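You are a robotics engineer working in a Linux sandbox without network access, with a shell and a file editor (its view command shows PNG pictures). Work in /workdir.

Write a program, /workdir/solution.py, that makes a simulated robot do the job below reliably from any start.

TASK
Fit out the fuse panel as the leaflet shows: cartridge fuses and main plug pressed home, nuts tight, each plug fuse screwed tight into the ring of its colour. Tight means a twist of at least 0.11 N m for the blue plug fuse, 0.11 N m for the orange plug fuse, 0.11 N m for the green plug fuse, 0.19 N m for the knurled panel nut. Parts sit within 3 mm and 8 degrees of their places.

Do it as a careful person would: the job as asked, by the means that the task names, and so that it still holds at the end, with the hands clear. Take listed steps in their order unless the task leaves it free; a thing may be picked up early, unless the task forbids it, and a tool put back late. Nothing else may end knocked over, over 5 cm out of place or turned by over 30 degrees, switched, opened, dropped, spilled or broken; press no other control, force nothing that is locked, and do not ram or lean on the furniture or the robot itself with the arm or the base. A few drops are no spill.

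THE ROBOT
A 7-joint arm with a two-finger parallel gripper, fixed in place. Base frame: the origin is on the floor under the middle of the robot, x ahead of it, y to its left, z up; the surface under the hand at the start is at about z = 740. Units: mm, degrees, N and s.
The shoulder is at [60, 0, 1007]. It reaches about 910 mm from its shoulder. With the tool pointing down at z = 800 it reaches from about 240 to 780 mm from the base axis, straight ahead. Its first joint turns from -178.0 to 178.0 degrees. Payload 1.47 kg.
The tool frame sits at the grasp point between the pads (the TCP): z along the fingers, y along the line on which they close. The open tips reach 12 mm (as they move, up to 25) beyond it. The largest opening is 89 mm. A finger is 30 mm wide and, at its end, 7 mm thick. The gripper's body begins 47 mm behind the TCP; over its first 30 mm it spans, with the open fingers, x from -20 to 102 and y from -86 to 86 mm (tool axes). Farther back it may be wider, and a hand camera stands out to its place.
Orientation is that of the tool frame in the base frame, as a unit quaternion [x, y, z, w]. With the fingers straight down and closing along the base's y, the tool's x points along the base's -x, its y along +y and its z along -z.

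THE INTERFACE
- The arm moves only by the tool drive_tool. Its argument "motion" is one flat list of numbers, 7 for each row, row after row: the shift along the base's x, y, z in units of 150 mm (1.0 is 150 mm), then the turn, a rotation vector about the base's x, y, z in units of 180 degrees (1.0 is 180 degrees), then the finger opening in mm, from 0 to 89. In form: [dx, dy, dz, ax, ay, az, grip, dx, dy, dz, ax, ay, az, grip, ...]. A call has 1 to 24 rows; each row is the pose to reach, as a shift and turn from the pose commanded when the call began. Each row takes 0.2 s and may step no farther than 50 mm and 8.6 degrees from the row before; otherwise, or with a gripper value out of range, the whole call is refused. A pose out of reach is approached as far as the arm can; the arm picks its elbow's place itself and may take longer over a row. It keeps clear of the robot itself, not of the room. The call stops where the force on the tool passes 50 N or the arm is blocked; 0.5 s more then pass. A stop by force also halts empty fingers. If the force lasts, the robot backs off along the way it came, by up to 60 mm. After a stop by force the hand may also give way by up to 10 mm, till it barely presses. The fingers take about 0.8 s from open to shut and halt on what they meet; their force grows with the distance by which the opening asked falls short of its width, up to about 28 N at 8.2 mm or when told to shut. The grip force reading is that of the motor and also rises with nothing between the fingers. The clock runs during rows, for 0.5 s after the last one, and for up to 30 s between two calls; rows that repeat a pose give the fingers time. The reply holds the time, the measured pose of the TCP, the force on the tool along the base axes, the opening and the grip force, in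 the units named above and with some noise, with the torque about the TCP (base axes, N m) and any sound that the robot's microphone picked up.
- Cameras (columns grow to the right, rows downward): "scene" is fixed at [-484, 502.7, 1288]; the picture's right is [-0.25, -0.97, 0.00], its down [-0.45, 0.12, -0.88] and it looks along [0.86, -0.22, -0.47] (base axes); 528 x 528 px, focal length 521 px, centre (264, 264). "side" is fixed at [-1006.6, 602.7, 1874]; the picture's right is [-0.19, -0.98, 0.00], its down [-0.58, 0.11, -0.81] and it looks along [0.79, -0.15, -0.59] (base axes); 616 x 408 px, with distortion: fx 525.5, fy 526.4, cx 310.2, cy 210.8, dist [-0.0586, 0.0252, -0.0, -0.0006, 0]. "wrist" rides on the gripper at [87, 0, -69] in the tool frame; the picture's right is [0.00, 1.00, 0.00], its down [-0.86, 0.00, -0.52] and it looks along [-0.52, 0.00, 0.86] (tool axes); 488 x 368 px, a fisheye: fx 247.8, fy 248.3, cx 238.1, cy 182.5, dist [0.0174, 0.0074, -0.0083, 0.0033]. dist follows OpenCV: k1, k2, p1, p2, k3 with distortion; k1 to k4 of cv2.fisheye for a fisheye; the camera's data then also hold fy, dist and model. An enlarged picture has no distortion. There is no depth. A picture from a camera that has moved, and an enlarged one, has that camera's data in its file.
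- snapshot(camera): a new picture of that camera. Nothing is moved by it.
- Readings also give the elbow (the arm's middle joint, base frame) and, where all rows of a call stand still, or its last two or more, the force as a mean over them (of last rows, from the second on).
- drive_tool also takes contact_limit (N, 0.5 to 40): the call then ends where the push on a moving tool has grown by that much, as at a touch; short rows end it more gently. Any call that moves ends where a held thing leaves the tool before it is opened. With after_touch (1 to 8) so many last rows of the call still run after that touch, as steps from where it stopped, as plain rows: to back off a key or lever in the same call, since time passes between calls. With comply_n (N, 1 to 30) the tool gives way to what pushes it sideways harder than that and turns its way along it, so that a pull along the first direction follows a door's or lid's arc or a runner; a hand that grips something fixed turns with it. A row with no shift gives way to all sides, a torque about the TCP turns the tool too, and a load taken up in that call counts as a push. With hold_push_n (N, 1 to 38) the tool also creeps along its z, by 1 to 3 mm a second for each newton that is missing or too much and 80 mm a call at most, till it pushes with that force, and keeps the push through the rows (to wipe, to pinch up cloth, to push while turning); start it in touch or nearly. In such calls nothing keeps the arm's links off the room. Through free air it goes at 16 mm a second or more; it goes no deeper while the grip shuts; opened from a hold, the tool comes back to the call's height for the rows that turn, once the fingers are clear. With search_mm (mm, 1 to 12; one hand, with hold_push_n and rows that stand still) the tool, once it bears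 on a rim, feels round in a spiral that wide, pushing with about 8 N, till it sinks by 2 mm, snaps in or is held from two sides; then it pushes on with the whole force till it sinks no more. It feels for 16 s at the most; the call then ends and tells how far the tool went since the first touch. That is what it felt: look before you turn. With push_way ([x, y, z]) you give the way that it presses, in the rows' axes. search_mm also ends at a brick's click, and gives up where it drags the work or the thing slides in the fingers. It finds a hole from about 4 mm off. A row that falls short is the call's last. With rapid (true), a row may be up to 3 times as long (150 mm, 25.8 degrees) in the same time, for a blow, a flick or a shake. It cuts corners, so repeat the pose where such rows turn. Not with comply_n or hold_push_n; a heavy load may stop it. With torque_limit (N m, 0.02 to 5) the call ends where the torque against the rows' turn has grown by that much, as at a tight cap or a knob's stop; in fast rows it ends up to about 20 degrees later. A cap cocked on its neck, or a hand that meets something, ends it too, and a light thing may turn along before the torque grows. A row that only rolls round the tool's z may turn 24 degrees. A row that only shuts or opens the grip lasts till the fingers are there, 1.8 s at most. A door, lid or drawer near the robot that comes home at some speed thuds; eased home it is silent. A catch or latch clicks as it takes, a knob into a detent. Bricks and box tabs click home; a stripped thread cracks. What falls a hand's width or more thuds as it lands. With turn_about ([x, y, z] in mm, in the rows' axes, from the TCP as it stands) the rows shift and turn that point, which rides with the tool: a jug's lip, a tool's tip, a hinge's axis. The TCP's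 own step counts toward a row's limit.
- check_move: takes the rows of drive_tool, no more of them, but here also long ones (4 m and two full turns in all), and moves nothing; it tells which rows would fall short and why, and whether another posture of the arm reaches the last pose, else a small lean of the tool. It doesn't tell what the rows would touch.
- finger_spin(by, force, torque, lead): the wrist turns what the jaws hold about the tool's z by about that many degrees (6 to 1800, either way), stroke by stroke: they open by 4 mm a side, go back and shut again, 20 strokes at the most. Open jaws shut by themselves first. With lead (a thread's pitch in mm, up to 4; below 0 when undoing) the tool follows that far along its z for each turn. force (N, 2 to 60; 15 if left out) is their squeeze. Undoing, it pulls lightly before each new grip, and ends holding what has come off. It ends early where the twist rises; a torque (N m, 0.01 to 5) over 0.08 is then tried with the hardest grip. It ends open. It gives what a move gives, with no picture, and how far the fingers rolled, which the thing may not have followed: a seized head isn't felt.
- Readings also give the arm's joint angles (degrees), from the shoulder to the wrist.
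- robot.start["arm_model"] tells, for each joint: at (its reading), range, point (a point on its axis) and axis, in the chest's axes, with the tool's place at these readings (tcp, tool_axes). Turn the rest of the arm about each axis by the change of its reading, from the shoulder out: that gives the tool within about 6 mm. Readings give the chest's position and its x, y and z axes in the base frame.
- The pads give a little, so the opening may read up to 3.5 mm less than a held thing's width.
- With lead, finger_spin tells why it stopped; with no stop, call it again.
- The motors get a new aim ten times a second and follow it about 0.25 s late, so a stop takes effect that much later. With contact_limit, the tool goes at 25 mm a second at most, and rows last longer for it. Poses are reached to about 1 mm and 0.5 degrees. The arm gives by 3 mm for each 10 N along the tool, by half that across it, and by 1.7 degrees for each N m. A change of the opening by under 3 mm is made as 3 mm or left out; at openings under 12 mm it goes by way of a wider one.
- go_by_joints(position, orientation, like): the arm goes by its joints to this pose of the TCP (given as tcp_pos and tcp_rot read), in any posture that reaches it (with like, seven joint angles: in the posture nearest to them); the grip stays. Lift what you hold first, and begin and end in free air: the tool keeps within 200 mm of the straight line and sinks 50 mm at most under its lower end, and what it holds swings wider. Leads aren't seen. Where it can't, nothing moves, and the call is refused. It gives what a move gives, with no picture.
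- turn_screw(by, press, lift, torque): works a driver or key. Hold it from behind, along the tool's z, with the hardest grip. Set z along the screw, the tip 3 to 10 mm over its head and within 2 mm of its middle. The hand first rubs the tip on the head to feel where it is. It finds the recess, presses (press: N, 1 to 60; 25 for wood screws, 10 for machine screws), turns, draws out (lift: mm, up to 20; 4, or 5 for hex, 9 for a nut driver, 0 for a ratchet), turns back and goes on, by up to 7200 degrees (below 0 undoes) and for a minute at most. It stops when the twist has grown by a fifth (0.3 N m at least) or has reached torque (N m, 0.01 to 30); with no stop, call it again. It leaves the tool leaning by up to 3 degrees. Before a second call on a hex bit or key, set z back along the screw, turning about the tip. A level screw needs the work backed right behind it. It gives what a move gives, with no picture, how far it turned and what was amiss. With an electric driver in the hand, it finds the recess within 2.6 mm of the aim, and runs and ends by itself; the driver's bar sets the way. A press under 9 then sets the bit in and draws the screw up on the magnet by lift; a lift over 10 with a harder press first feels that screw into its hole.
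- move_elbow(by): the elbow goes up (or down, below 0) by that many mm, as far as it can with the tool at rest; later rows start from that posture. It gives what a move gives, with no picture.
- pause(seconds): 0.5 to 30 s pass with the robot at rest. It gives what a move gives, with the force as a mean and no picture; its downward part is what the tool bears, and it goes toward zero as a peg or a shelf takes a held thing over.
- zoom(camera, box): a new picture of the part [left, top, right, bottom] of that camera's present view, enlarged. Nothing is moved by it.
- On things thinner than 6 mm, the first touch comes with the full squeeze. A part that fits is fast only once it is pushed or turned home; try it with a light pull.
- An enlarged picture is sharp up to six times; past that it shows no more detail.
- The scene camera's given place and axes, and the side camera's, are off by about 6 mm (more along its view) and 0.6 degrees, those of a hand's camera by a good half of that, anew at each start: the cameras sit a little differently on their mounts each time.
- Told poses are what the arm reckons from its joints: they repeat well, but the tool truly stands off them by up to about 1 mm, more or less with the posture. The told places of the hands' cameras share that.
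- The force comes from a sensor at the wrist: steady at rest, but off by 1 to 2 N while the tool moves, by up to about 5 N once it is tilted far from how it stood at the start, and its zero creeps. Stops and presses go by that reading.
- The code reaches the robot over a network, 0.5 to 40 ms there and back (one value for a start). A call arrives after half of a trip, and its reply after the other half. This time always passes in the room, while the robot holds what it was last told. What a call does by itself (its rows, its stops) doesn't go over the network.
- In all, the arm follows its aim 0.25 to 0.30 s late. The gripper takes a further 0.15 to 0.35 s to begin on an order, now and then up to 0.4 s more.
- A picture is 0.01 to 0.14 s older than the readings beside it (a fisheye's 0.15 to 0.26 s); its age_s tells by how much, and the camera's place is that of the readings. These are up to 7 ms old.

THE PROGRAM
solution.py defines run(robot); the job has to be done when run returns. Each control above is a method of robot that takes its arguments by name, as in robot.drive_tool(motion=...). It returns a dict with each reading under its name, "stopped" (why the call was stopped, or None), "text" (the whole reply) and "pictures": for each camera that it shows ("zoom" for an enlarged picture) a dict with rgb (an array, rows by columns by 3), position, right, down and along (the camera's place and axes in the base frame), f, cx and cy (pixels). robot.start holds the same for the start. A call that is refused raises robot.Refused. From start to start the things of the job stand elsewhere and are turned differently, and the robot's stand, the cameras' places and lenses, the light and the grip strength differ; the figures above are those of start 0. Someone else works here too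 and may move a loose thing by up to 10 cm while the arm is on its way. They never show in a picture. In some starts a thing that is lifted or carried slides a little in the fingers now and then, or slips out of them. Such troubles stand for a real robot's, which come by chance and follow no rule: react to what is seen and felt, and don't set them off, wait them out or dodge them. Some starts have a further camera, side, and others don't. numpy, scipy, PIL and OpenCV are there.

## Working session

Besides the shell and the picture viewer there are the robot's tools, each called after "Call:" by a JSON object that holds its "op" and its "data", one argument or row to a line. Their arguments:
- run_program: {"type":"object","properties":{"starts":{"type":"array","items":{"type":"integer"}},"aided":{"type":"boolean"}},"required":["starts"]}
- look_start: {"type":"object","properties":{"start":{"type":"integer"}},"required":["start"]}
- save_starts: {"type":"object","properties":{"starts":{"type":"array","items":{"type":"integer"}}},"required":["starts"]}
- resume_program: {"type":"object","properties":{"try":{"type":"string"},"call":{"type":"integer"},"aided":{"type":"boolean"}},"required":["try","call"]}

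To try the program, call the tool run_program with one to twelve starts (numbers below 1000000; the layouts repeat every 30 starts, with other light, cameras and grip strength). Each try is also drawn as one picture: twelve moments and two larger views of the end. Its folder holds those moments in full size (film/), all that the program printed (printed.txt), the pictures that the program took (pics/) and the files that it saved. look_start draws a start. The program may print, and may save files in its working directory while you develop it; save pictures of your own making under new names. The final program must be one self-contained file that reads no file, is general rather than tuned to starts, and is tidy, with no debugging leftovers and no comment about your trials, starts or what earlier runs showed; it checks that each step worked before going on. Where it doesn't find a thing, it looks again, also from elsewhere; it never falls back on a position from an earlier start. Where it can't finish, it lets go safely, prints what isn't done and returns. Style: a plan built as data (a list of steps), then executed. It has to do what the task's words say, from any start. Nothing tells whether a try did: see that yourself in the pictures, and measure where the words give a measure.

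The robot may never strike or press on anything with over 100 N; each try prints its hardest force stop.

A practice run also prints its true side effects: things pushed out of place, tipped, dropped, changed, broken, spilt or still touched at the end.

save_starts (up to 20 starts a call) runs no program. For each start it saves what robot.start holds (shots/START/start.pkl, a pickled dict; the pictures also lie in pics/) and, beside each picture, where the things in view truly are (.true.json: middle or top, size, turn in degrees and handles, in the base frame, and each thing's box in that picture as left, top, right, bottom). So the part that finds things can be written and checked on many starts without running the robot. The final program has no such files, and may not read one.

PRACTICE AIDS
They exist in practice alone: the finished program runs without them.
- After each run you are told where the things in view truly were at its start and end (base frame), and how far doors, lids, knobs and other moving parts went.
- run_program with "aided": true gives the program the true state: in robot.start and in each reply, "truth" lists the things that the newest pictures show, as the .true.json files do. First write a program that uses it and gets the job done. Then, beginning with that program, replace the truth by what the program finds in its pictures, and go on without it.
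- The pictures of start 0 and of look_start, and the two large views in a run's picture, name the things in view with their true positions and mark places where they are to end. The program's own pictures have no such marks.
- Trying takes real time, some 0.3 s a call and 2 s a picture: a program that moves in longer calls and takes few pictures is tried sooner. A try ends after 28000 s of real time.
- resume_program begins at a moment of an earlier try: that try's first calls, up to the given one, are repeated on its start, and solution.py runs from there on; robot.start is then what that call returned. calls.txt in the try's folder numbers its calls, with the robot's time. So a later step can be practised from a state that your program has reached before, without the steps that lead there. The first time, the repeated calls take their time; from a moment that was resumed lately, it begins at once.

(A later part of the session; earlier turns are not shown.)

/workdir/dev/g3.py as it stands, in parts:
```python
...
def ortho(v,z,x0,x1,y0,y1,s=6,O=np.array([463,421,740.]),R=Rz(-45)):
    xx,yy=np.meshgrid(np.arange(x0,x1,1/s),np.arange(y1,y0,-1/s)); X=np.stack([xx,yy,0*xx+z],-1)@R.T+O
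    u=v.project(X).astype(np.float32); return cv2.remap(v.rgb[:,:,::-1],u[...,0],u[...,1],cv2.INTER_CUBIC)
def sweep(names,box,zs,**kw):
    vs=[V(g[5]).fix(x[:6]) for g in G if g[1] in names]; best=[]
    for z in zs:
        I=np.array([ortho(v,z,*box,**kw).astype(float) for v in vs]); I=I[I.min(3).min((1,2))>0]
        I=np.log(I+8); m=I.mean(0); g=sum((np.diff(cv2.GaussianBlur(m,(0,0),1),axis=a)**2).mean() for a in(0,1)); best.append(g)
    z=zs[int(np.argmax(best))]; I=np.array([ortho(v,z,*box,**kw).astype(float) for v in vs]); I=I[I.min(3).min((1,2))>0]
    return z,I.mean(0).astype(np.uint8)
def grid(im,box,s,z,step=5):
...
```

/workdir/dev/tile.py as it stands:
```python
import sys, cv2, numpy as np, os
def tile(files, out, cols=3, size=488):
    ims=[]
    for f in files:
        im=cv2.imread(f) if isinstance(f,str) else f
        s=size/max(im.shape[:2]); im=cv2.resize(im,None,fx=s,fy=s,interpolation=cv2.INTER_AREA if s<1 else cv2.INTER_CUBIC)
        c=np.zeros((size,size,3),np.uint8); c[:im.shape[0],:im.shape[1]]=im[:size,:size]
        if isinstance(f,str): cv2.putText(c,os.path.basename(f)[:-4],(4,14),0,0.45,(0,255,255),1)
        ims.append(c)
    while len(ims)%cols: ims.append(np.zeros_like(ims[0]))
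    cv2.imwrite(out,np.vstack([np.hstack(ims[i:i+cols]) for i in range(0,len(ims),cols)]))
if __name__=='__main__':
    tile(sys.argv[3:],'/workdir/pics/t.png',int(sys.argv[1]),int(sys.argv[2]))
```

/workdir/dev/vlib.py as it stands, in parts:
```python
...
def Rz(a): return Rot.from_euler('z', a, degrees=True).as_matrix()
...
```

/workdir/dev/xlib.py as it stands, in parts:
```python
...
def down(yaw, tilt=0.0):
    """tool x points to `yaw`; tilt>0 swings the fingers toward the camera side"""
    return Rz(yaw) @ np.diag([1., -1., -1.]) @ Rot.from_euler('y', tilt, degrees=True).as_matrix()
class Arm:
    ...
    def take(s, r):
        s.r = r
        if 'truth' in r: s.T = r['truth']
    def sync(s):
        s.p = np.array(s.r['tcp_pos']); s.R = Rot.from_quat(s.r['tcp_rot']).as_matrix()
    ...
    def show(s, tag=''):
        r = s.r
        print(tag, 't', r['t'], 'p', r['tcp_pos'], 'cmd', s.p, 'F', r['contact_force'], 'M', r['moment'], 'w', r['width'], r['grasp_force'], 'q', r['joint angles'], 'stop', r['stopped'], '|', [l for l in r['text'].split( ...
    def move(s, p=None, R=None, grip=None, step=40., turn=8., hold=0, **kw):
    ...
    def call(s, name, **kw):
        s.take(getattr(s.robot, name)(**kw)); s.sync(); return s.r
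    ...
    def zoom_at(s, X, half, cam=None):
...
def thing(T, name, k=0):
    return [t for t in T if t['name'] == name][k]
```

View /workdir/pics/t.png

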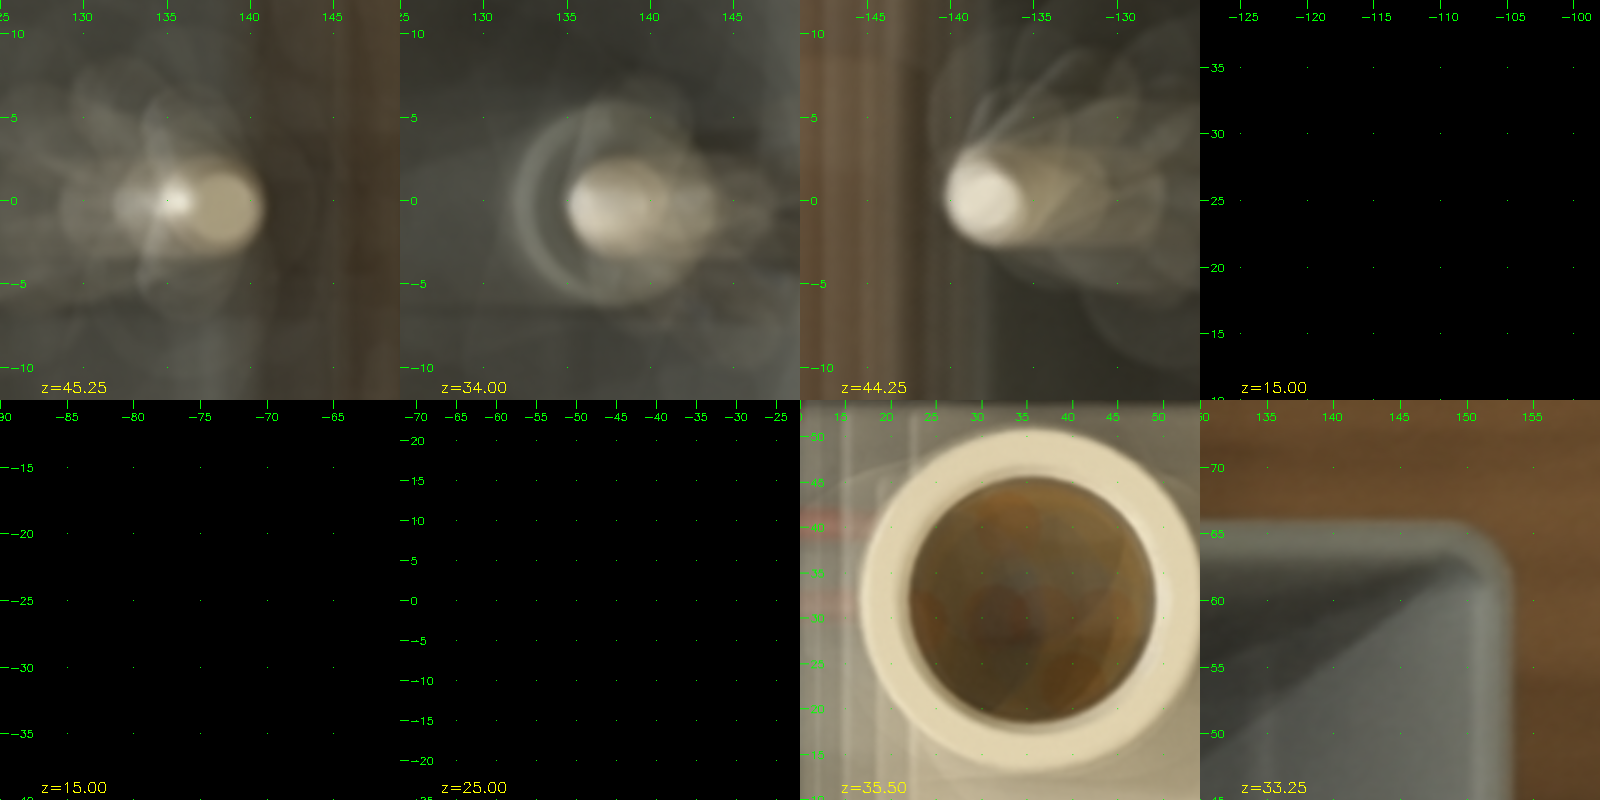

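```bash
cd /workdir; sed -i 's/cv2.remap(v.rgb\[:,:,::-1\],u/cv2.remap(np.maximum(v.rgb[:,:,::-1],6),u/; s/cv2.INTER_CUBIC)$/cv2.INTER_LINEAR)/' dev/g3.py
cat > dev/g4.py <<'EOF'
import sys; sys.path.insert(0,'/workdir/dev')
from g3 import *
ims=[]
C=dict(O=np.array([344,288,740.]),R=Rz(-46))
for names,box,zs,kw in [(('clip',),(-130,-100,10,40),np.arange(15,32,.25),{}),(('clip',),(-92,-62,-40,-10),np.arange(15,32,.25),{}),(('clip',),(-72,-22,-25,25),np.arange(25,42,.25),{}),(('clip',),(-130,-100,-40,-10),np.arange(15,32,.25),{}),
    (('rings',),(5,65,2,62),np.arange(0,6,.25),C),(('rings',),(60,120,-62,-2),np.arange(0,6,.25),C),(('rings',),(120,160,-20,20),np.arange(0,6,.25),C),(('label',),(-160,-120,-20,20),np.arange(0,6,.25),C),
    (('label',),(-76,-16,-30,30),np.arange(0,6,.25),C),(('handle',),(-28,24,-26,26),np.arange(18,26,.25),C),(('rings',),(125,160,40,75),np.arange(0,6,.25),C),(('label',),(-160,-125,-75,-40),np.arange(0,6,.25),C)]:
    s=400/(box[1]-box[0]); z,im=sweep(names,box,zs,s=s,**kw); ims.append(grid((255*(im/255)**.7).astype(np.uint8),box,s,z))
tile(ims,'/workdir/pics/t.png',4,400)
EOF
python3 dev/g4.py 2>&1 | tail -3
```

```text
(no output)
```

View /workdir/pics/t.png

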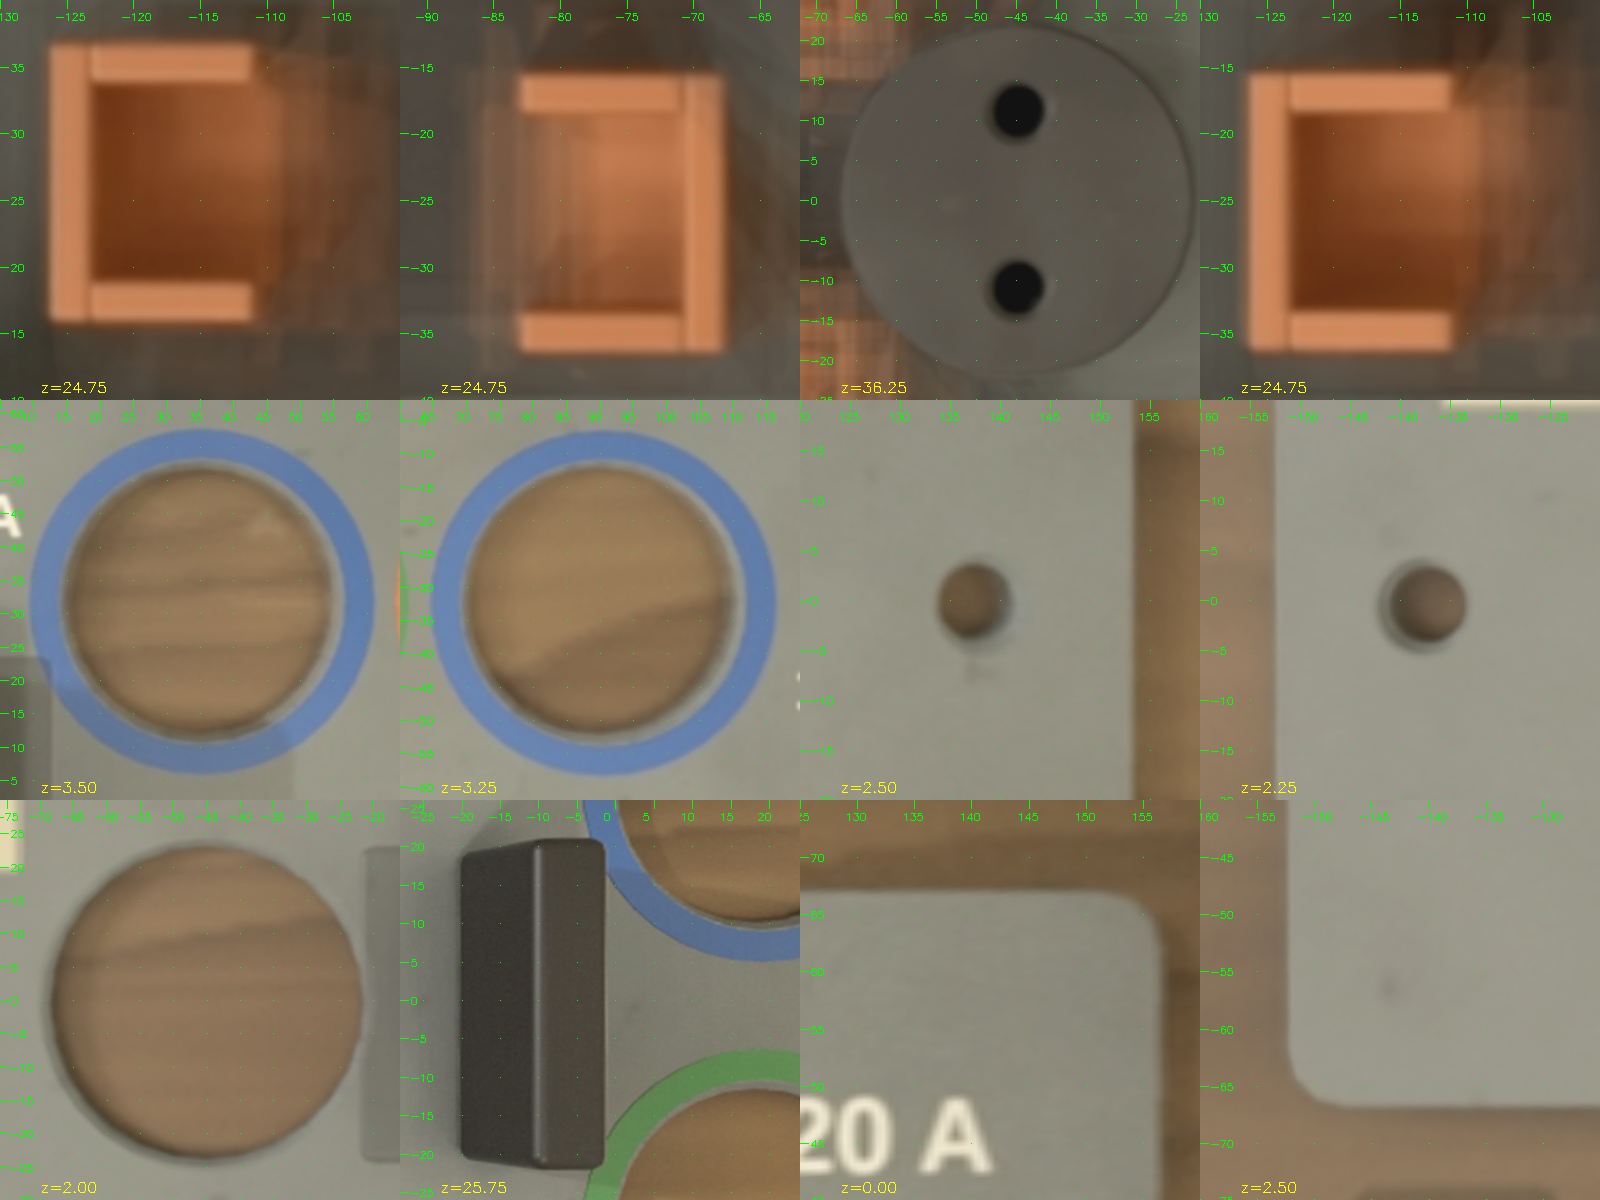

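```bash
cd /workdir
cat > dev/e3.py <<'EOF'
def run(robot):
    a = Arm(robot); T = robot.start['truth']
    RP = Rz(-45.1); O = np.array([507.41, 376.3, 740]) - RP @ [62.5, 0, 0]
    W = lambda x, y, z: O + RP @ [x, y, z]
    R = down(134.9)
    a.move([400, 300, 1000], down(170)); a.move(W(-150, -120, 120), R, grip=0, hold=4); a.show()
    a.move(W(-160, -130, 35), hold=2); a.show()
    a.move(W(-160, -130, 15), contact_limit=3, step=2); a.show('touch table')
    a.call('pause', seconds=.5); a.show()
    a.move(a.p + [0, 0, 60], grip=30, hold=3); a.show()
    a.move(W(-160, -130, 35), hold=2); a.move(W(-160, -130, 15), contact_limit=3, step=2); a.show('touch table w30')
    a.move(a.p + [0, 0, 60])
    for k, y in ((0, -26), (1, 26)):
        K = np.array(thing(T, 'cartridge fuse', k)['centre'])
        a.move(K + [0, 0, 80], grip=28, hold=2); a.show()
        a.move(K + [0, 0, 25 - 3], contact_limit=4); a.show('at cart')
        a.move(grip=0); a.show('grip')
        a.move(K + [0, 0, 100], hold=2); a.show('lift'); a.zoom_at(a.pos + [0, 0, -22], 35)
        a.move(W(-96.3, y, 80), hold=2); a.move(W(-96.3, y, 58), hold=2); a.move(W(-96.3, y, 58)+(a.p-a.pos)*[1,1,0], hold=1); a.show('over'); a.zoom_at(a.pos + [0, 0, -22], 45)
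        for i in range(12):
            a.move(a.p + [0, 0, -1.5], hold=2); a.show('down')
            if a.r['contact_force'][2] > 20: break
        a.zoom_at(a.pos + [0, 0, -22], 45)
        a.move(grip=24); a.show('open'); a.move(a.p + [0, 0, 25], hold=2); a.zoom_at(W(-96.3, y, 20), 45)
        print([t for t in a.T if t['name'] == 'cartridge fuse'])
        a.move(grip=0, hold=2)
        a.move(a.p + [0, 0, -30], contact_limit=3); a.show('touch')
        for i in range(12):
            a.move(a.p + [0, 0, -1.5], hold=2); a.show('press')
            if a.r['contact_force'][2] > 33: break
        a.move(a.p + [0, 0, 60], hold=2); a.zoom_at(W(-96.3, y, 20), 45)
        print([t for t in a.T if t['name'] == 'cartridge fuse'])
EOF
cat dev/xlib.py dev/e3.py > solution.py
```

```text
(no output)
```

Call:
{"op": "run_program", "data": {
  "starts": [0],
  "aided": true
}}

```text
start 0: the program ran to its end; ended at 106 s after 91 calls; force stops 1, the hardest at 50 N; side effects: none; picture: runs/005_start0/film.png
truly, at the start (base frame, mm): panel cover middle [344.0, 288.0, 751.0], turned -46.0 degrees; cartridge fuse middle [204.0, 498.0, 761.0], turned -45.0 degrees; cartridge fuse middle [237.0, 532.0, 761.0], turned -45.0 degrees; knurled panel nut middle [243.0, 460.0, 755.0], turned -2.0 degrees; knurled panel nut middle [165.0, 462.0, 755.0], turned -64.0 degrees; blue plug fuse middle [483.0, 122.0, 758.0], turned -39.0 degrees; orange plug fuse middle [562.0, 28.0, 758.0], turned -65.0 degrees; green plug fuse middle [742.0, 245.0, 758.0], turned 136.0 degrees; blue plug fuse middle [640.0, 68.0, 758.0], turned 43.0 degrees; main plug middle [97.0, 549.0, 762.0], turned 165.0 degrees; fuse panel middle [463.0, 421.0, 763.0], turned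 -45.0 degrees; drilled fuse block middle [587.0, 191.0, 751.0], turned -45.0 degrees
truly, at the end (base frame, mm): panel cover middle [344.0, 288.0, 751.0], turned -46.0 degrees; cartridge fuse middle [376.0, 472.0, 763.0], turned -45.0 degrees; cartridge fuse middle [413.0, 508.0, 763.0], turned -45.0 degrees; knurled panel nut middle [250.0, 450.0, 749.0], turned -9.0 degrees; knurled panel nut middle [164.0, 463.0, 755.0], turned -64.0 degrees; blue plug fuse middle [483.0, 122.0, 758.0], turned -39.0 degrees; orange plug fuse middle [562.0, 28.0, 758.0], turned -65.0 degrees; green plug fuse middle [742.0, 245.0, 758.0], turned 136.0 degrees; blue plug fuse middle [640.0, 68.0, 758.0], turned 43.0 degrees; main plug middle [97.0, 549.0, 762.0], turned 165.0 degrees; fuse panel middle [463.0, 421.0, 763.0], turned -45.0 degrees; fuse panel leaflet middle [549.0, 642.0, 873.0], turned -34.0 degrees; fuse parts board middle [223.0, 520.0, 752.0], turned -45.0 degrees; drilled fuse block middle [587.0, 191.0, 751.0], turned -45.0 degrees; projector bulb carton middle [170.0, 792.0, 749.0], turned -41.0 degrees
truly, parts that move: green mailer right inner wall turns from 90 (shut) to 0 (open) degrees: -0 at the start, -0 to -0 on the way, -0 at the end; green mailer right wall top turns from 90 (shut) to 0 (open) degrees: -0 at the start, -0 to -0 on the way, -0 at the end; green mailer right outer wall turns from 90 (shut) to 0 (open) degrees: -0 at the start, -0 to -0 on the way, -0 at the end
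 0.0 23.0 q [43.9, 41.2, 14.2, 88.6, -12.0, 51.7, -72.8] stop None | ['mean force: [-0.49, -1.75, 9.03]', "joints allow a turn about the tool's z of: [280.0, -120.0]", 'heard: snap', 'stops so far: 1, the hardest at 50 N']
press t 98.5 p [414.9, 508.6, 793.8] cmd [414.2 507.3 787.2] F [-0.6, -2.1, 9.7] M [-0.1, 0.07, 0.0] w 0.0 22.3 q [43.9, 41.3, 14.2, 88.6, -12.0, 51.6, -72.7] stop None | ['mean force: [-0.74, -2.16, 9.79]', "joints allow a turn about the tool's z of: [280.0, -120.0]", 'stops so far: 1, the hardest at 50 N']
press t 99.6 p [415.0, 508.6, 793.7] cmd [414.2 507.3 785.7] F [-1.7, -4.0, 12.9] M [-0.12, 0.1, 0.01] w 0.0 23.1 q [43.9, 41.4, 14.2, 88.5, -12.0, 51.7, -72.7] stop None | ['mean force: [-1.76, -3.88, 12.78]', "joints allow a turn about the tool's z of: [280.0, -120.0]", 'stops so far: 1, the hardest at 50 N']
press t 100.8 p [414.9, 508.6, 793.7] cmd [414.2 507.3 784.2] F [-1.5, -2.7, 13.6] M [-0.12, 0.06, -0.01] w 0.0 22.7 q [43.9, 41.2, 14.2, 88.7, -12.0, 51.4, -72.7] stop None | ['mean force: [-1.43, -2.8, 13.65]', "joints allow a turn about the tool's z of: [280.0, -120.0]", 'stops so far: 1, the hardest at 50 N']
press t 101.9 p [415.1, 508.7, 793.6] cmd [414.2 507.3 782.7] F [-3.2, -6.2, 17.4] M [-0.19, 0.15, 0.0] w 0.0 22.8 q [43.9, 41.4, 14.2, 88.4, -12.0, 51.7, -72.7] stop None | ['mean force: [-3.21, -6.18, 17.43]', "joints allow a turn about the tool's z of: [280.0, -120.0]", 'stops so far: 1, the hardest at 50 N']
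press t 103.0 p [415.0, 508.7, 793.5] cmd [414.2 507.3 781.2] F [-3.0, -5.3, 18.5] M [-0.18, 0.13, -0.01] w 0.0 23.0 q [43.9, 41.3, 14.2, 88.6, -12.0, 51.5, -72.7] stop None | ['mean force: [-3.03, -5.35, 18.54]', "joints allow a turn about the tool's z of: [280.0, -120.0]", 'stops so far: 1, the hardest at 50 N']
press t 104.2 p [415.1, 508.7, 793.4] cmd [414.2 507.3 779.7] F [-3.8, -6.8, 21.6] M [-0.22, 0.2, 0.0] w 0.0 22.7 q [43.9, 41.4, 14.2, 88.6, -12.1, 51.5, -72.7] stop None | ['mean force: [-3.92, -6.76, 21.51]', "joints allow a turn about the tool's z of: [280.0, -120.0]", 'stops so far: 1, the hardest at 50 N']
zoom [173. 114. 303. 243.] 3.58 times; it has an f, cx and cy of its own 887.2 244.0 259.3 (488, 488, 3)
[{'name': 'cartridge fuse', 'centre': [376.0, 472.0, 763.0], 'size': [51.0, 14.0, 14.0], 'yaw': -45.0, 'tilt': 18, 'foot_top_z': [754.0, 772.0]}, {'name': 'cartridge fuse', 'centre': [413.0, 508.0, 763.0], 'size': [51.0, 14.0, 14.0], 'yaw': -45.0, 'tilt': 21, 'foot_top_z': [754.0, 772.0]}]
```

```bash
cd /workdir; cat > dev/pr.sh <<'EOF'
#!/bin/bash
# compact print of a run's output
sed -e "s/\"joints allow a turn[^\"]*\",\? \?//" -e "s/'stops so far[^']*'//" -e 's/ q \[[^]]*\]//' -e "s/stop None //" -e "/^zoom/d" -e "s/'mean force: /'mf /" runs/$1*/printed.txt | cut -c1-${2:-220}
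EOF
chmod +x dev/pr.sh; dev/pr.sh 005 | head -42; python3 dev/tile.py 4 400 runs/005_start0/pics/*zoom.png
```

```text
 t 3.7 p [272.1, 442.0, 860.4] cmd [272.41 442.12 860.  ] F [0.1, 0.2, 0.0] M [-0.02, 0.02, 0.0] w 0.0 20.6 | ['mf [0.04, 0.45, -0.18]', ]
 t 5.1 p [260.8, 441.7, 784.5] cmd [260.8 441.7 784.5] F [0.0, 0.2, 0.1] M [-0.02, 0.0, 0.0] w 4.1 0.1 stop stopped in row 5: the force on the tool passed its limit at 50 N (the readings are from after the stop); the com
touch table t 6.4 p [261.0, 441.9, 780.8] cmd [261.  441.9 780.8] F [0.2, 0.1, -0.1] M [0.0, 0.02, 0.0] w 0.0 23.3 stop stopped in row 4: the force on the tool changed by as much as was asked; the commanded pose now lies
 t 7.4 p [261.0, 441.8, 780.8] cmd [261.  441.8 780.8] F [0.1, 0.1, 0.2] M [-0.01, 0.02, 0.0] w 0.0 22.9 | ['mf [0.01, 0.06, -0.01]', ]
 t 8.9 p [260.6, 441.6, 840.8] cmd [261.  441.8 840.8] F [0.1, 0.3, -0.1] M [-0.03, 0.02, 0.0] w 30.0 0.2 | ['mf [-0.06, -0.02, 0.06]', ]
touch table w30 t 12.2 p [258.4, 442.5, 765.1] cmd [258.4 442.5 765.1] F [0.0, 0.1, 0.1] M [-0.01, 0.0, 0.0] w 30.0 0.0 stop stopped in row 7: the force on the tool changed by as much as was asked; the commanded pose now
 t 14.7 p [203.7, 497.9, 840.9] cmd [204. 498. 841.] F [0.0, 0.1, 0.1] M [-0.02, 0.0, 0.0] w 26.6 0.2 | ['mf [-0.18, 0.39, -0.1]', ]
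at cart t 17.6 p [203.5, 497.2, 782.4] cmd [204. 498. 783.] F [0.1, 0.2, -0.1] M [-0.03, 0.02, 0.01] w 26.6 0.1 | []
grip t 18.9 p [203.8, 498.0, 784.3] cmd [204. 498. 783.] F [0.2, 0.1, 3.0] M [-0.04, -0.02, 0.0] w 13.7 28.3 | ['mf [0.11, 0.17, 1.77]', ]
lift t 20.3 p [203.5, 498.1, 860.6] cmd [204. 498. 861.] F [-0.1, 0.2, -0.6] M [-0.03, -0.01, 0.0] w 13.7 28.1 | ['mf [-0.16, -0.19, 0.07]', ]
over t 24.3 p [376.5, 470.9, 797.9] cmd [377.4  471.16 798.  ] F [0.0, -0.1, -0.3] M [0.02, 0.01, 0.0] w 13.7 28.0 | []
down t 25.5 p [377.1, 470.6, 796.8] cmd [377.4  471.16 796.5 ] F [0.2, 0.2, -0.4] M [-0.03, 0.02, 0.0] w 13.7 28.0 | ['mf [0.09, 0.22, -0.31]', ]
down t 26.6 p [377.4, 470.6, 794.9] cmd [377.4  471.16 795.  ] F [0.6, 0.0, 0.8] M [0.0, 0.02, -0.01] w 13.7 27.8 | ['mf [0.4, -0.14, 0.72]', ]
down t 27.8 p [377.2, 470.2, 793.3] cmd [377.4  471.16 793.5 ] F [0.5, 0.1, -0.1] M [-0.02, 0.03, 0.0] w 13.7 27.9 | ['mf [0.39, -0.22, 0.1]', ]
down t 28.9 p [377.2, 470.2, 793.0] cmd [377.4  471.16 792.  ] F [0.0, -0.4, 1.6] M [-0.01, 0.02, 0.0] w 13.7 27.9 | ['mf [-0.07, -0.47, 1.39]', ]
down t 30.1 p [377.3, 470.4, 792.2] cmd [377.4  471.16 790.5 ] F [-0.7, -1.4, 4.1] M [-0.03, 0.04, 0.0] w 13.7 27.8 | ['mf [-0.7, -1.33, 3.85]', ]
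down t 31.2 p [377.3, 470.4, 791.7] cmd [377.4  471.16 789.  ] F [-1.5, -2.4, 6.1] M [-0.05, 0.02, 0.0] w 13.7 27.9 | ['mf [-1.38, -2.3, 5.82]', ]
down t 32.4 p [377.3, 470.3, 791.7] cmd [377.4  471.16 787.5 ] F [-1.8, -3.5, 7.8] M [-0.05, 0.08, 0.0] w 13.7 28.0 | ['mf [-1.89, -3.35, 7.68]', ]
down t 33.5 p [377.3, 470.4, 791.3] cmd [377.4  471.16 786.  ] F [-2.4, -4.2, 9.8] M [-0.09, 0.1, 0.01] w 13.7 27.8 | ['mf [-2.43, -4.2, 9.64]', ]
down t 34.7 p [377.2, 470.4, 790.0] cmd [377.4  471.16 784.5 ] F [-3.0, -5.4, 11.8] M [-0.12, 0.08, -0.01] w 13.7 27.9 | ['mf [-3.17, -5.37, 11.77]', ]
down t 35.9 p [377.2, 470.4, 790.0] cmd [377.4  471.16 783.  ] F [-3.7, -6.1, 13.7] M [-0.17, 0.03, -0.01] w 13.7 28.5 | ['mf [-3.74, -6.17, 13.6]', ]
down t 37.0 p [377.2, 470.4, 789.9] cmd [377.4  471.16 781.5 ] F [-4.8, -7.8, 17.1] M [-0.22, 0.02, -0.02] w 13.7 28.1 | ['mf [-4.78, -7.79, 16.87]', ]
down t 38.1 p [377.1, 470.4, 789.9] cmd [377.4  471.16 780.  ] F [-5.4, -8.8, 18.9] M [-0.25, 0.02, -0.03] w 13.7 27.8 | ['mf [-5.38, -8.78, 18.98]', ]
open t 40.1 p [377.0, 470.4, 789.9] cmd [377.4  471.16 780.  ] F [0.0, 0.2, 0.0] M [-0.02, 0.01, 0.0] w 23.7 0.0 | ['mf [0.03, 0.12, 0.31]', ]
[{'name': 'cartridge fuse', 'centre': [376.0, 471.0, 766.0], 'size': [51.0, 14.0, 14.0], 'yaw': -45.0, 'tilt': 11, 'foot_top_z': [758.0, 775.0]}, {'name': 'cartridge fuse', 'centre': [237.0, 533.0, 761.0], 'size': [51.0,
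touch t 44.3 p [377.5, 470.6, 797.3] cmd [377.5 470.6 797.3] F [-0.1, -0.1, 0.3] M [0.0, -0.01, 0.01] w 0.0 22.1 stop stopped in row 1: the force on the tool changed by as much as was asked; the commanded pose now lies o
press t 45.4 p [377.6, 470.7, 797.2] cmd [377.5 470.6 795.8] F [0.0, 0.0, 2.3] M [0.01, 0.0, -0.01] w 0.0 21.9 | ['mf [-0.01, -0.08, 2.09]', ]
press t 46.6 p [377.5, 470.7, 797.0] cmd [377.5 470.6 794.3] F [0.1, -1.9, 5.9] M [-0.02, 0.01, 0.01] w 0.0 21.6 | ['mf [0.09, -1.66, 5.63]', ]
press t 47.7 p [377.7, 470.9, 796.7] cmd [377.5 470.6 792.8] F [-1.2, -1.9, 7.3] M [-0.08, 0.06, -0.02] w 0.0 22.3 | ['mf [-1.24, -2.11, 7.36]', ]
press t 48.9 p [378.0, 471.2, 796.2] cmd [377.5 470.6 791.3] F [0.1, -1.3, 8.4] M [-0.05, 0.02, 0.0] w 0.0 21.7 | ['mf [-0.08, -1.64, 8.38]', ]
press t 50.0 p [378.2, 471.1, 795.1] cmd [377.5 470.6 789.8] F [-0.1, -1.6, 9.0] M [-0.04, 0.04, 0.0] w 0.0 22.2 | ['mf [-0.14, -1.61, 9.03]', 'heard: snap', ]
press t 51.2 p [378.2, 471.2, 793.7] cmd [377.5 470.6 788.3] F [-0.1, -1.7, 9.4] M [-0.06, 0.05, 0.0] w 0.0 22.1 | ['mf [-0.13, -1.6, 9.27]', ]
press t 52.3 p [378.2, 471.2, 793.7] cmd [377.5 470.6 786.8] F [-1.0, -3.1, 12.3] M [-0.07, 0.08, 0.01] w 0.0 21.9 | ['mf [-0.97, -2.92, 12.19]', ]
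press t 53.5 p [378.3, 471.3, 793.6] cmd [377.5 470.6 785.3] F [-1.6, -3.8, 14.1] M [-0.15, 0.07, 0.0] w 0.0 22.0 | ['mf [-1.52, -3.82, 14.07]', ]
press t 54.6 p [378.3, 471.3, 793.5] cmd [377.5 470.6 783.8] F [-2.7, -5.5, 17.6] M [-0.16, 0.12, 0.0] w 0.0 22.2 | ['mf [-2.53, -5.4, 17.39]', ]
press t 55.8 p [378.4, 471.4, 793.4] cmd [377.5 470.6 782.3] F [-3.3, -6.5, 19.5] M [-0.21, 0.11, 0.02] w 0.0 22.0 | ['mf [-3.15, -6.45, 19.46]', ]
press t 56.9 p [378.4, 471.4, 793.4] cmd [377.5 470.6 780.8] F [-3.8, -7.3, 21.2] M [-0.22, 0.16, -0.01] w 0.0 22.2 | ['mf [-3.71, -7.32, 21.25]', ]
press t 58.1 p [378.4, 471.5, 793.3] cmd [377.5 470.6 779.3] F [-4.7, -9.1, 24.8] M [-0.24, 0.24, -0.01] w 0.0 21.8 | ['mf [-4.71, -8.96, 24.69]', ]
[{'name': 'cartridge fuse', 'centre': [376.0, 471.0, 763.0], 'size': [51.0, 14.0, 14.0], 'yaw': -45.0, 'tilt': 18, 'foot_top_z': [754.0, 772.0]}, {'name': 'cartridge fuse', 'centre': [237.0, 533.0, 761.0], 'size': [51.0,
 t 61.2 p [236.3, 531.7, 840.7] cmd [237. 532. 841.] F [0.2, 0.0, -0.1] M [-0.01, 0.03, 0.0] w 28.1 0.1 | ['mf [-0.05, 0.23, -0.01]', ]
at cart t 64.1 p [236.3, 531.8, 782.8] cmd [237. 532. 783.] F [0.2, 0.3, 0.1] M [-0.04, 0.02, 0.0] w 28.1 0.0 | []
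grip t 65.4 p [236.2, 532.3, 784.0] cmd [237. 532. 783.] F [-0.6, 0.6, 2.6] M [0.01, 0.09, 0.0] w 14.1 28.3 | ['mf [-0.32, 0.12, 1.63]', ]
```

View /workdir/pics/t.png

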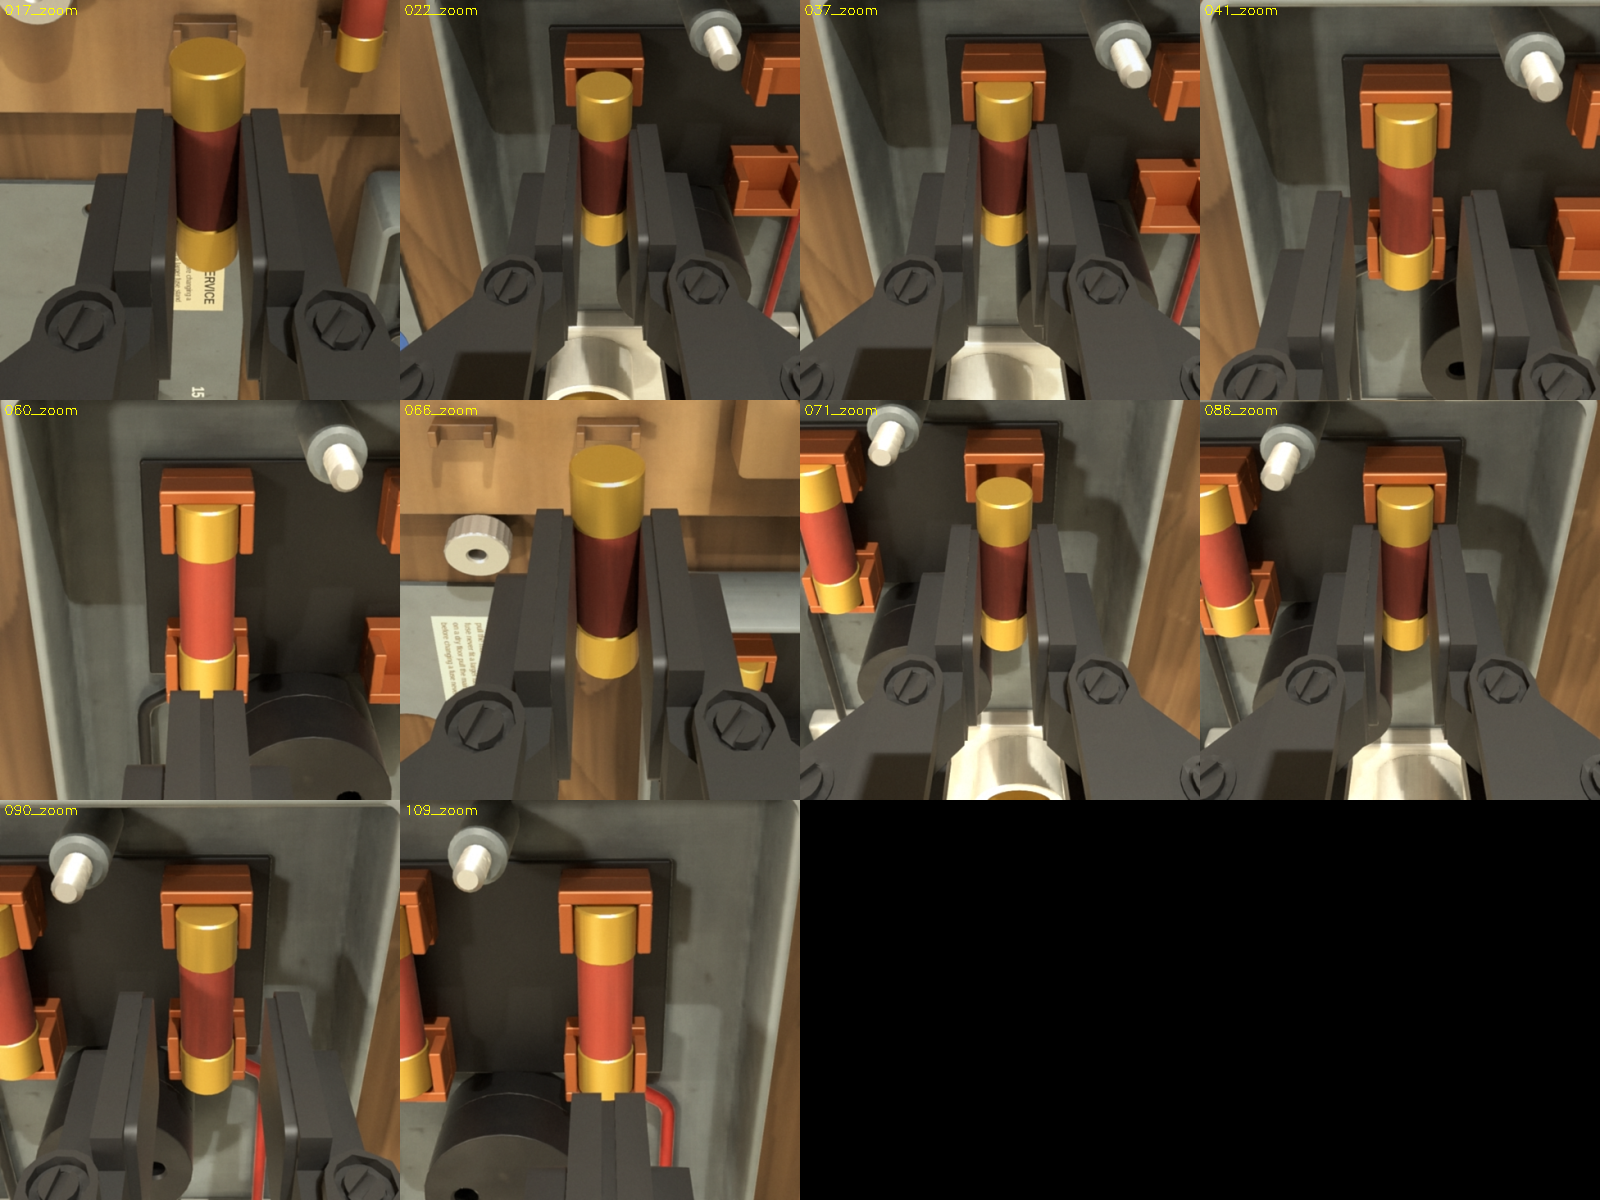

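```bash
cd /workdir
cat >> dev/xlib.py <<'EOF'
def exact(a, p, R=None, n=3):
    p = np.array(p, float); a.move(p, R, hold=1)
    for i in range(n):
        e = p - a.pos
        if np.linalg.norm(e) < .25: break
        a.move(a.p + e, hold=1)
def tr(a, name): print('   TRUTH', [(t['centre'], t['yaw'], t['tilt']) for t in a.T if t['name'] == name])
EOF
cat > dev/e4.py <<'EOF'
def run(robot):
    t0 = time.time()
    a = Arm(robot); T = robot.start['truth']
    RP = Rz(-45.1); O = np.array([507.41, 376.3, 740]) - RP @ [62.5, 0, 0]
    W = lambda x, y, z: O + RP @ [x, y, z]
    C = thing(T, 'panel cover'); RC = Rz(C['yaw']); H = np.array(C['centre']) + RC @ [-4.3, 0, 0]
    a.move([400, 300, 1000], down(170)); a.move([H[0], H[1], 850], down(44), grip=24, hold=1); a.show()
    exact(a, [H[0], H[1], 740 + 5 + 25]); a.show()
    a.move(grip=0); a.show('grip')
    a.move(a.p + [0, 0, 70], hold=2); a.show('lift'); robot.snapshot(camera='wrist'); a.take(robot.snapshot(camera='scene')); tr(a, 'panel cover')
    c = np.array(thing(a.T, 'panel cover')['centre']); off = (c - a.pos) @ Rz(-46); print('off', off)
    exact(a, W(-4.3, 0, 80), down(44.9)); a.show('over'); a.take(robot.snapshot(camera='wrist')); tr(a, 'panel cover')
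    for i in range(14):
        a.move(a.p + [0, 0, -1.5], hold=2); a.show('down')
        if a.r['contact_force'][2] > 8: break
    a.move(grip=24); a.show('open'); a.move(a.p + [0, 0, 80], hold=2); a.take(robot.snapshot(camera='wrist')); tr(a, 'panel cover')
    print('time', time.time() - t0)
    N = np.array(thing(T, 'knurled panel nut', 1)['centre'])
    a.move(N + [0, 0, 100], down(135), grip=40); exact(a, N + [0, 0, 25 - 3]); a.move(grip=0); a.show('grip nut')
    a.move(a.p + [0, 0, 90], hold=2); a.zoom_at(a.pos + [0, 0, -22], 35)
    a.move(W(-137, 0, 100)); exact(a, W(-137, 0, 45.4 + 4.5 + 25 + 4)); a.show('over'); a.zoom_at(a.pos + [0, 0, -22], 35)
    for i in range(10):
        a.move(a.p + [0, 0, -1.5], hold=2); a.show('down')
        if a.r['contact_force'][2] > 4: break
    a.zoom_at(a.pos + [0, 0, -22], 35); a.take(robot.snapshot(camera='wrist')); tr(a, 'knurled panel nut')
    print('time', time.time() - t0)
    for i in range(4):
        a.call('finger_spin', by=360, lead=1.5, torque=.25); a.show('spin'); a.take(robot.snapshot(camera='wrist')); tr(a, 'knurled panel nut')
        print('time', time.time() - t0)
EOF
cat dev/xlib.py dev/e4.py > solution.py
```

```text
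(no output)
```

Call:
{"op": "run_program", "data": {
  "starts": [0],
  "aided": true
}}

```text
start 0: the program crashed; ended at 12 s after 10 calls; force stops 0; side effects: fp cover is still touched; picture: runs/006_start0/film.png
truly, at the start (base frame, mm): panel cover middle [344.0, 288.0, 751.0], turned -46.0 degrees; cartridge fuse middle [204.0, 498.0, 761.0], turned -45.0 degrees; cartridge fuse middle [237.0, 532.0, 761.0], turned -45.0 degrees; knurled panel nut middle [243.0, 460.0, 755.0], turned -2.0 degrees; knurled panel nut middle [165.0, 462.0, 755.0], turned -64.0 degrees; blue plug fuse middle [483.0, 122.0, 758.0], turned -39.0 degrees; orange plug fuse middle [562.0, 28.0, 758.0], turned -65.0 degrees; green plug fuse middle [742.0, 245.0, 758.0], turned 136.0 degrees; blue plug fuse middle [640.0, 68.0, 758.0], turned 43.0 degrees; main plug middle [97.0, 549.0, 762.0], turned 165.0 degrees; fuse panel middle [463.0, 421.0, 763.0], turned -45.0 degrees; drilled fuse block middle [587.0, 191.0, 751.0], turned -45.0 degrees
truly, at the end (base frame, mm): panel cover middle [343.0, 288.0, 821.0], turned -46.0 degrees; cartridge fuse middle [204.0, 498.0, 761.0], turned -45.0 degrees; cartridge fuse middle [237.0, 532.0, 761.0], turned -45.0 degrees; knurled panel nut middle [243.0, 460.0, 755.0], turned -2.0 degrees; knurled panel nut middle [165.0, 462.0, 755.0], turned -64.0 degrees; blue plug fuse middle [483.0, 122.0, 758.0], turned -39.0 degrees; orange plug fuse middle [562.0, 28.0, 758.0], turned -65.0 degrees; green plug fuse middle [742.0, 245.0, 758.0], turned 136.0 degrees; blue plug fuse middle [640.0, 68.0, 758.0], turned 43.0 degrees; main plug middle [97.0, 549.0, 762.0], turned 165.0 degrees; fuse panel middle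 [463.0, 421.0, 763.0], turned -45.0 degrees; fuse parts board middle [224.0, 519.0, 752.0], turned -45.0 degrees; drilled fuse block middle [587.0, 191.0, 751.0], turned -45.0 degrees; fuse panel leaflet middle [549.0, 642.0, 873.0], turned -34.0 degrees
 t 5.1 p [340.3, 290.8, 850.1] cmd [341.01 291.09 850.  ] F [0.1, 0.2, -0.1] M [-0.03, 0.01, 0.0] w 24.1 0.2 q [34.2, -1.9, 11.8, 140.2, 0.8, 41.8, 1.3] stop None | ["joints allow a turn about the tool's z of: [170.0, -170.0]"]
 t 9.1 p [340.7, 291.4, 770.5] cmd [341.15 291.07 770.2 ] F [-0.1, 0.2, 0.0] M [-0.02, 0.0, -0.01] w 24.1 0.1 q [34.4, 10.2, 11.2, 142.7, -4.4, 27.2, 5.3] stop None | ["joints allow a turn about the tool's z of: [180.0, -220.0]"]
grip t 10.5 p [340.4, 291.3, 770.6] cmd [341.15 291.07 770.2 ] F [0.2, 0.2, 0.0] M [0.09, -0.04, 0.01] w 10.0 27.9 q [34.4, 10.2, 11.2, 142.8, -4.4, 27.2, 5.3] stop None | ['mean force: [-0.01, -0.08, 0.38]', "joints allow a turn about the tool's z of: [180.0, -220.0]"]
lift t 11.8 p [341.2, 290.9, 840.3] cmd [341.15 291.07 840.2 ] F [-0.1, 0.2, -3.3] M [-0.03, -0.03, 0.0] w 10.0 27.9 q [33.4, -0.6, 12.5, 140.8, 0.1, 39.7, 1.9] stop None | ['mean force: [-0.36, -0.26, -2.66]', "joints allow a turn about the tool's z of: [170.0, -170.0]"]
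   TRUTH [([343.0, 288.0, 821.0], -46.0, 0)]
Traceback (most recent call last):
  File "solution.py", line 72, in run
    c = np.array(thing(a.T, 'panel cover')['centre']); off = (c - a.pos) @ Rz(-46); print('off', off)
                                                                  ^^^^^
  File "solution.py", line 18, in pos
    def pos(s): return np.array(s.r['tcp_pos'])
                                ~~~^^^^^^^^^^^
KeyError: 'tcp_pos'
```

```bash
cd /workdir; dev/pr.sh 006 700 | cut -c1-700;  python3 dev/tile.py 4 400 $(ls runs/006_start0/pics/*.png | tail -n +4)
```

```text
 t 5.1 p [340.3, 290.8, 850.1] cmd [341.01 291.09 850.  ] F [0.1, 0.2, -0.1] M [-0.03, 0.01, 0.0] w 24.1 0.2 | []
 t 9.1 p [340.7, 291.4, 770.5] cmd [341.15 291.07 770.2 ] F [-0.1, 0.2, 0.0] M [-0.02, 0.0, -0.01] w 24.1 0.1 | []
grip t 10.5 p [340.4, 291.3, 770.6] cmd [341.15 291.07 770.2 ] F [0.2, 0.2, 0.0] M [0.09, -0.04, 0.01] w 10.0 27.9 | ['mf [-0.01, -0.08, 0.38]', ]
lift t 11.8 p [341.2, 290.9, 840.3] cmd [341.15 291.07 840.2 ] F [-0.1, 0.2, -3.3] M [-0.03, -0.03, 0.0] w 10.0 27.9 | ['mf [-0.36, -0.26, -2.66]', ]
   TRUTH [([343.0, 288.0, 821.0], -46.0, 0)]
Traceback (most recent call last):
  File "solution.py", line 72, in run
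    c = np.array(thing(a.T, 'panel cover')['centre']); off = (c - a.pos) @ Rz(-46); print('off', off)
                                                                  ^^^^^
  File "solution.py", line 18, in pos
    def pos(s): return np.array(s.r['tcp_pos'])
                                ~~~^^^^^^^^^^^
KeyError: 'tcp_pos'
```

View /workdir/pics/t.png

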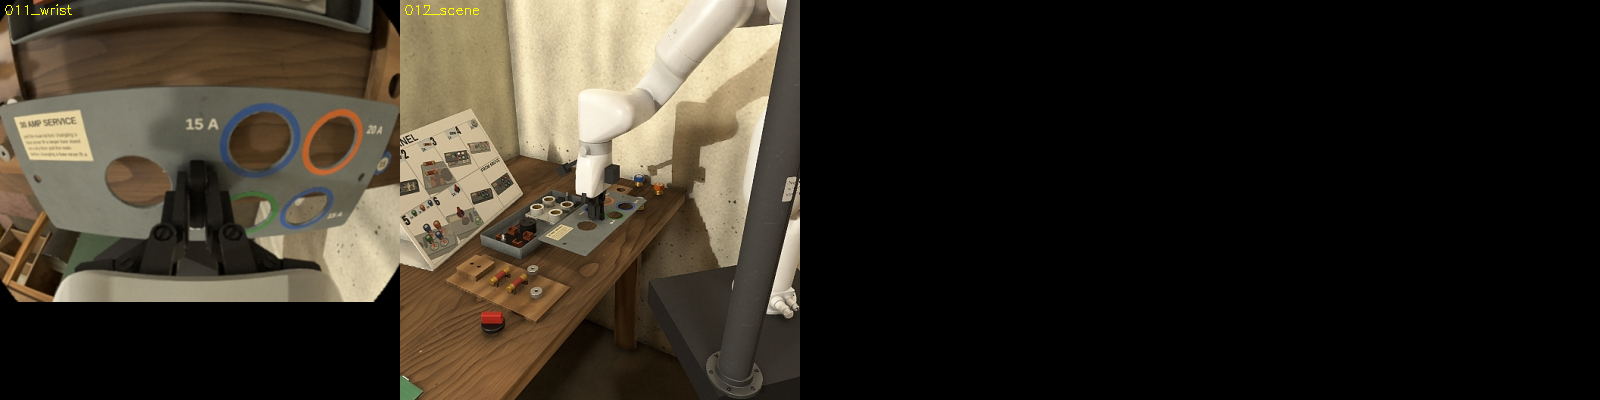

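```bash
cd /workdir; python3 - <<'EOF'
s=open('dev/xlib.py').read()
s=s.replace("        s.r = r\n        if 'truth'","        if 'tcp_pos' in r: s.r = r\n        if 'truth'")
open('dev/xlib.py','w').write(s)
EOF
cat dev/xlib.py dev/e4.py > solution.py
```

```text
(no output)
```

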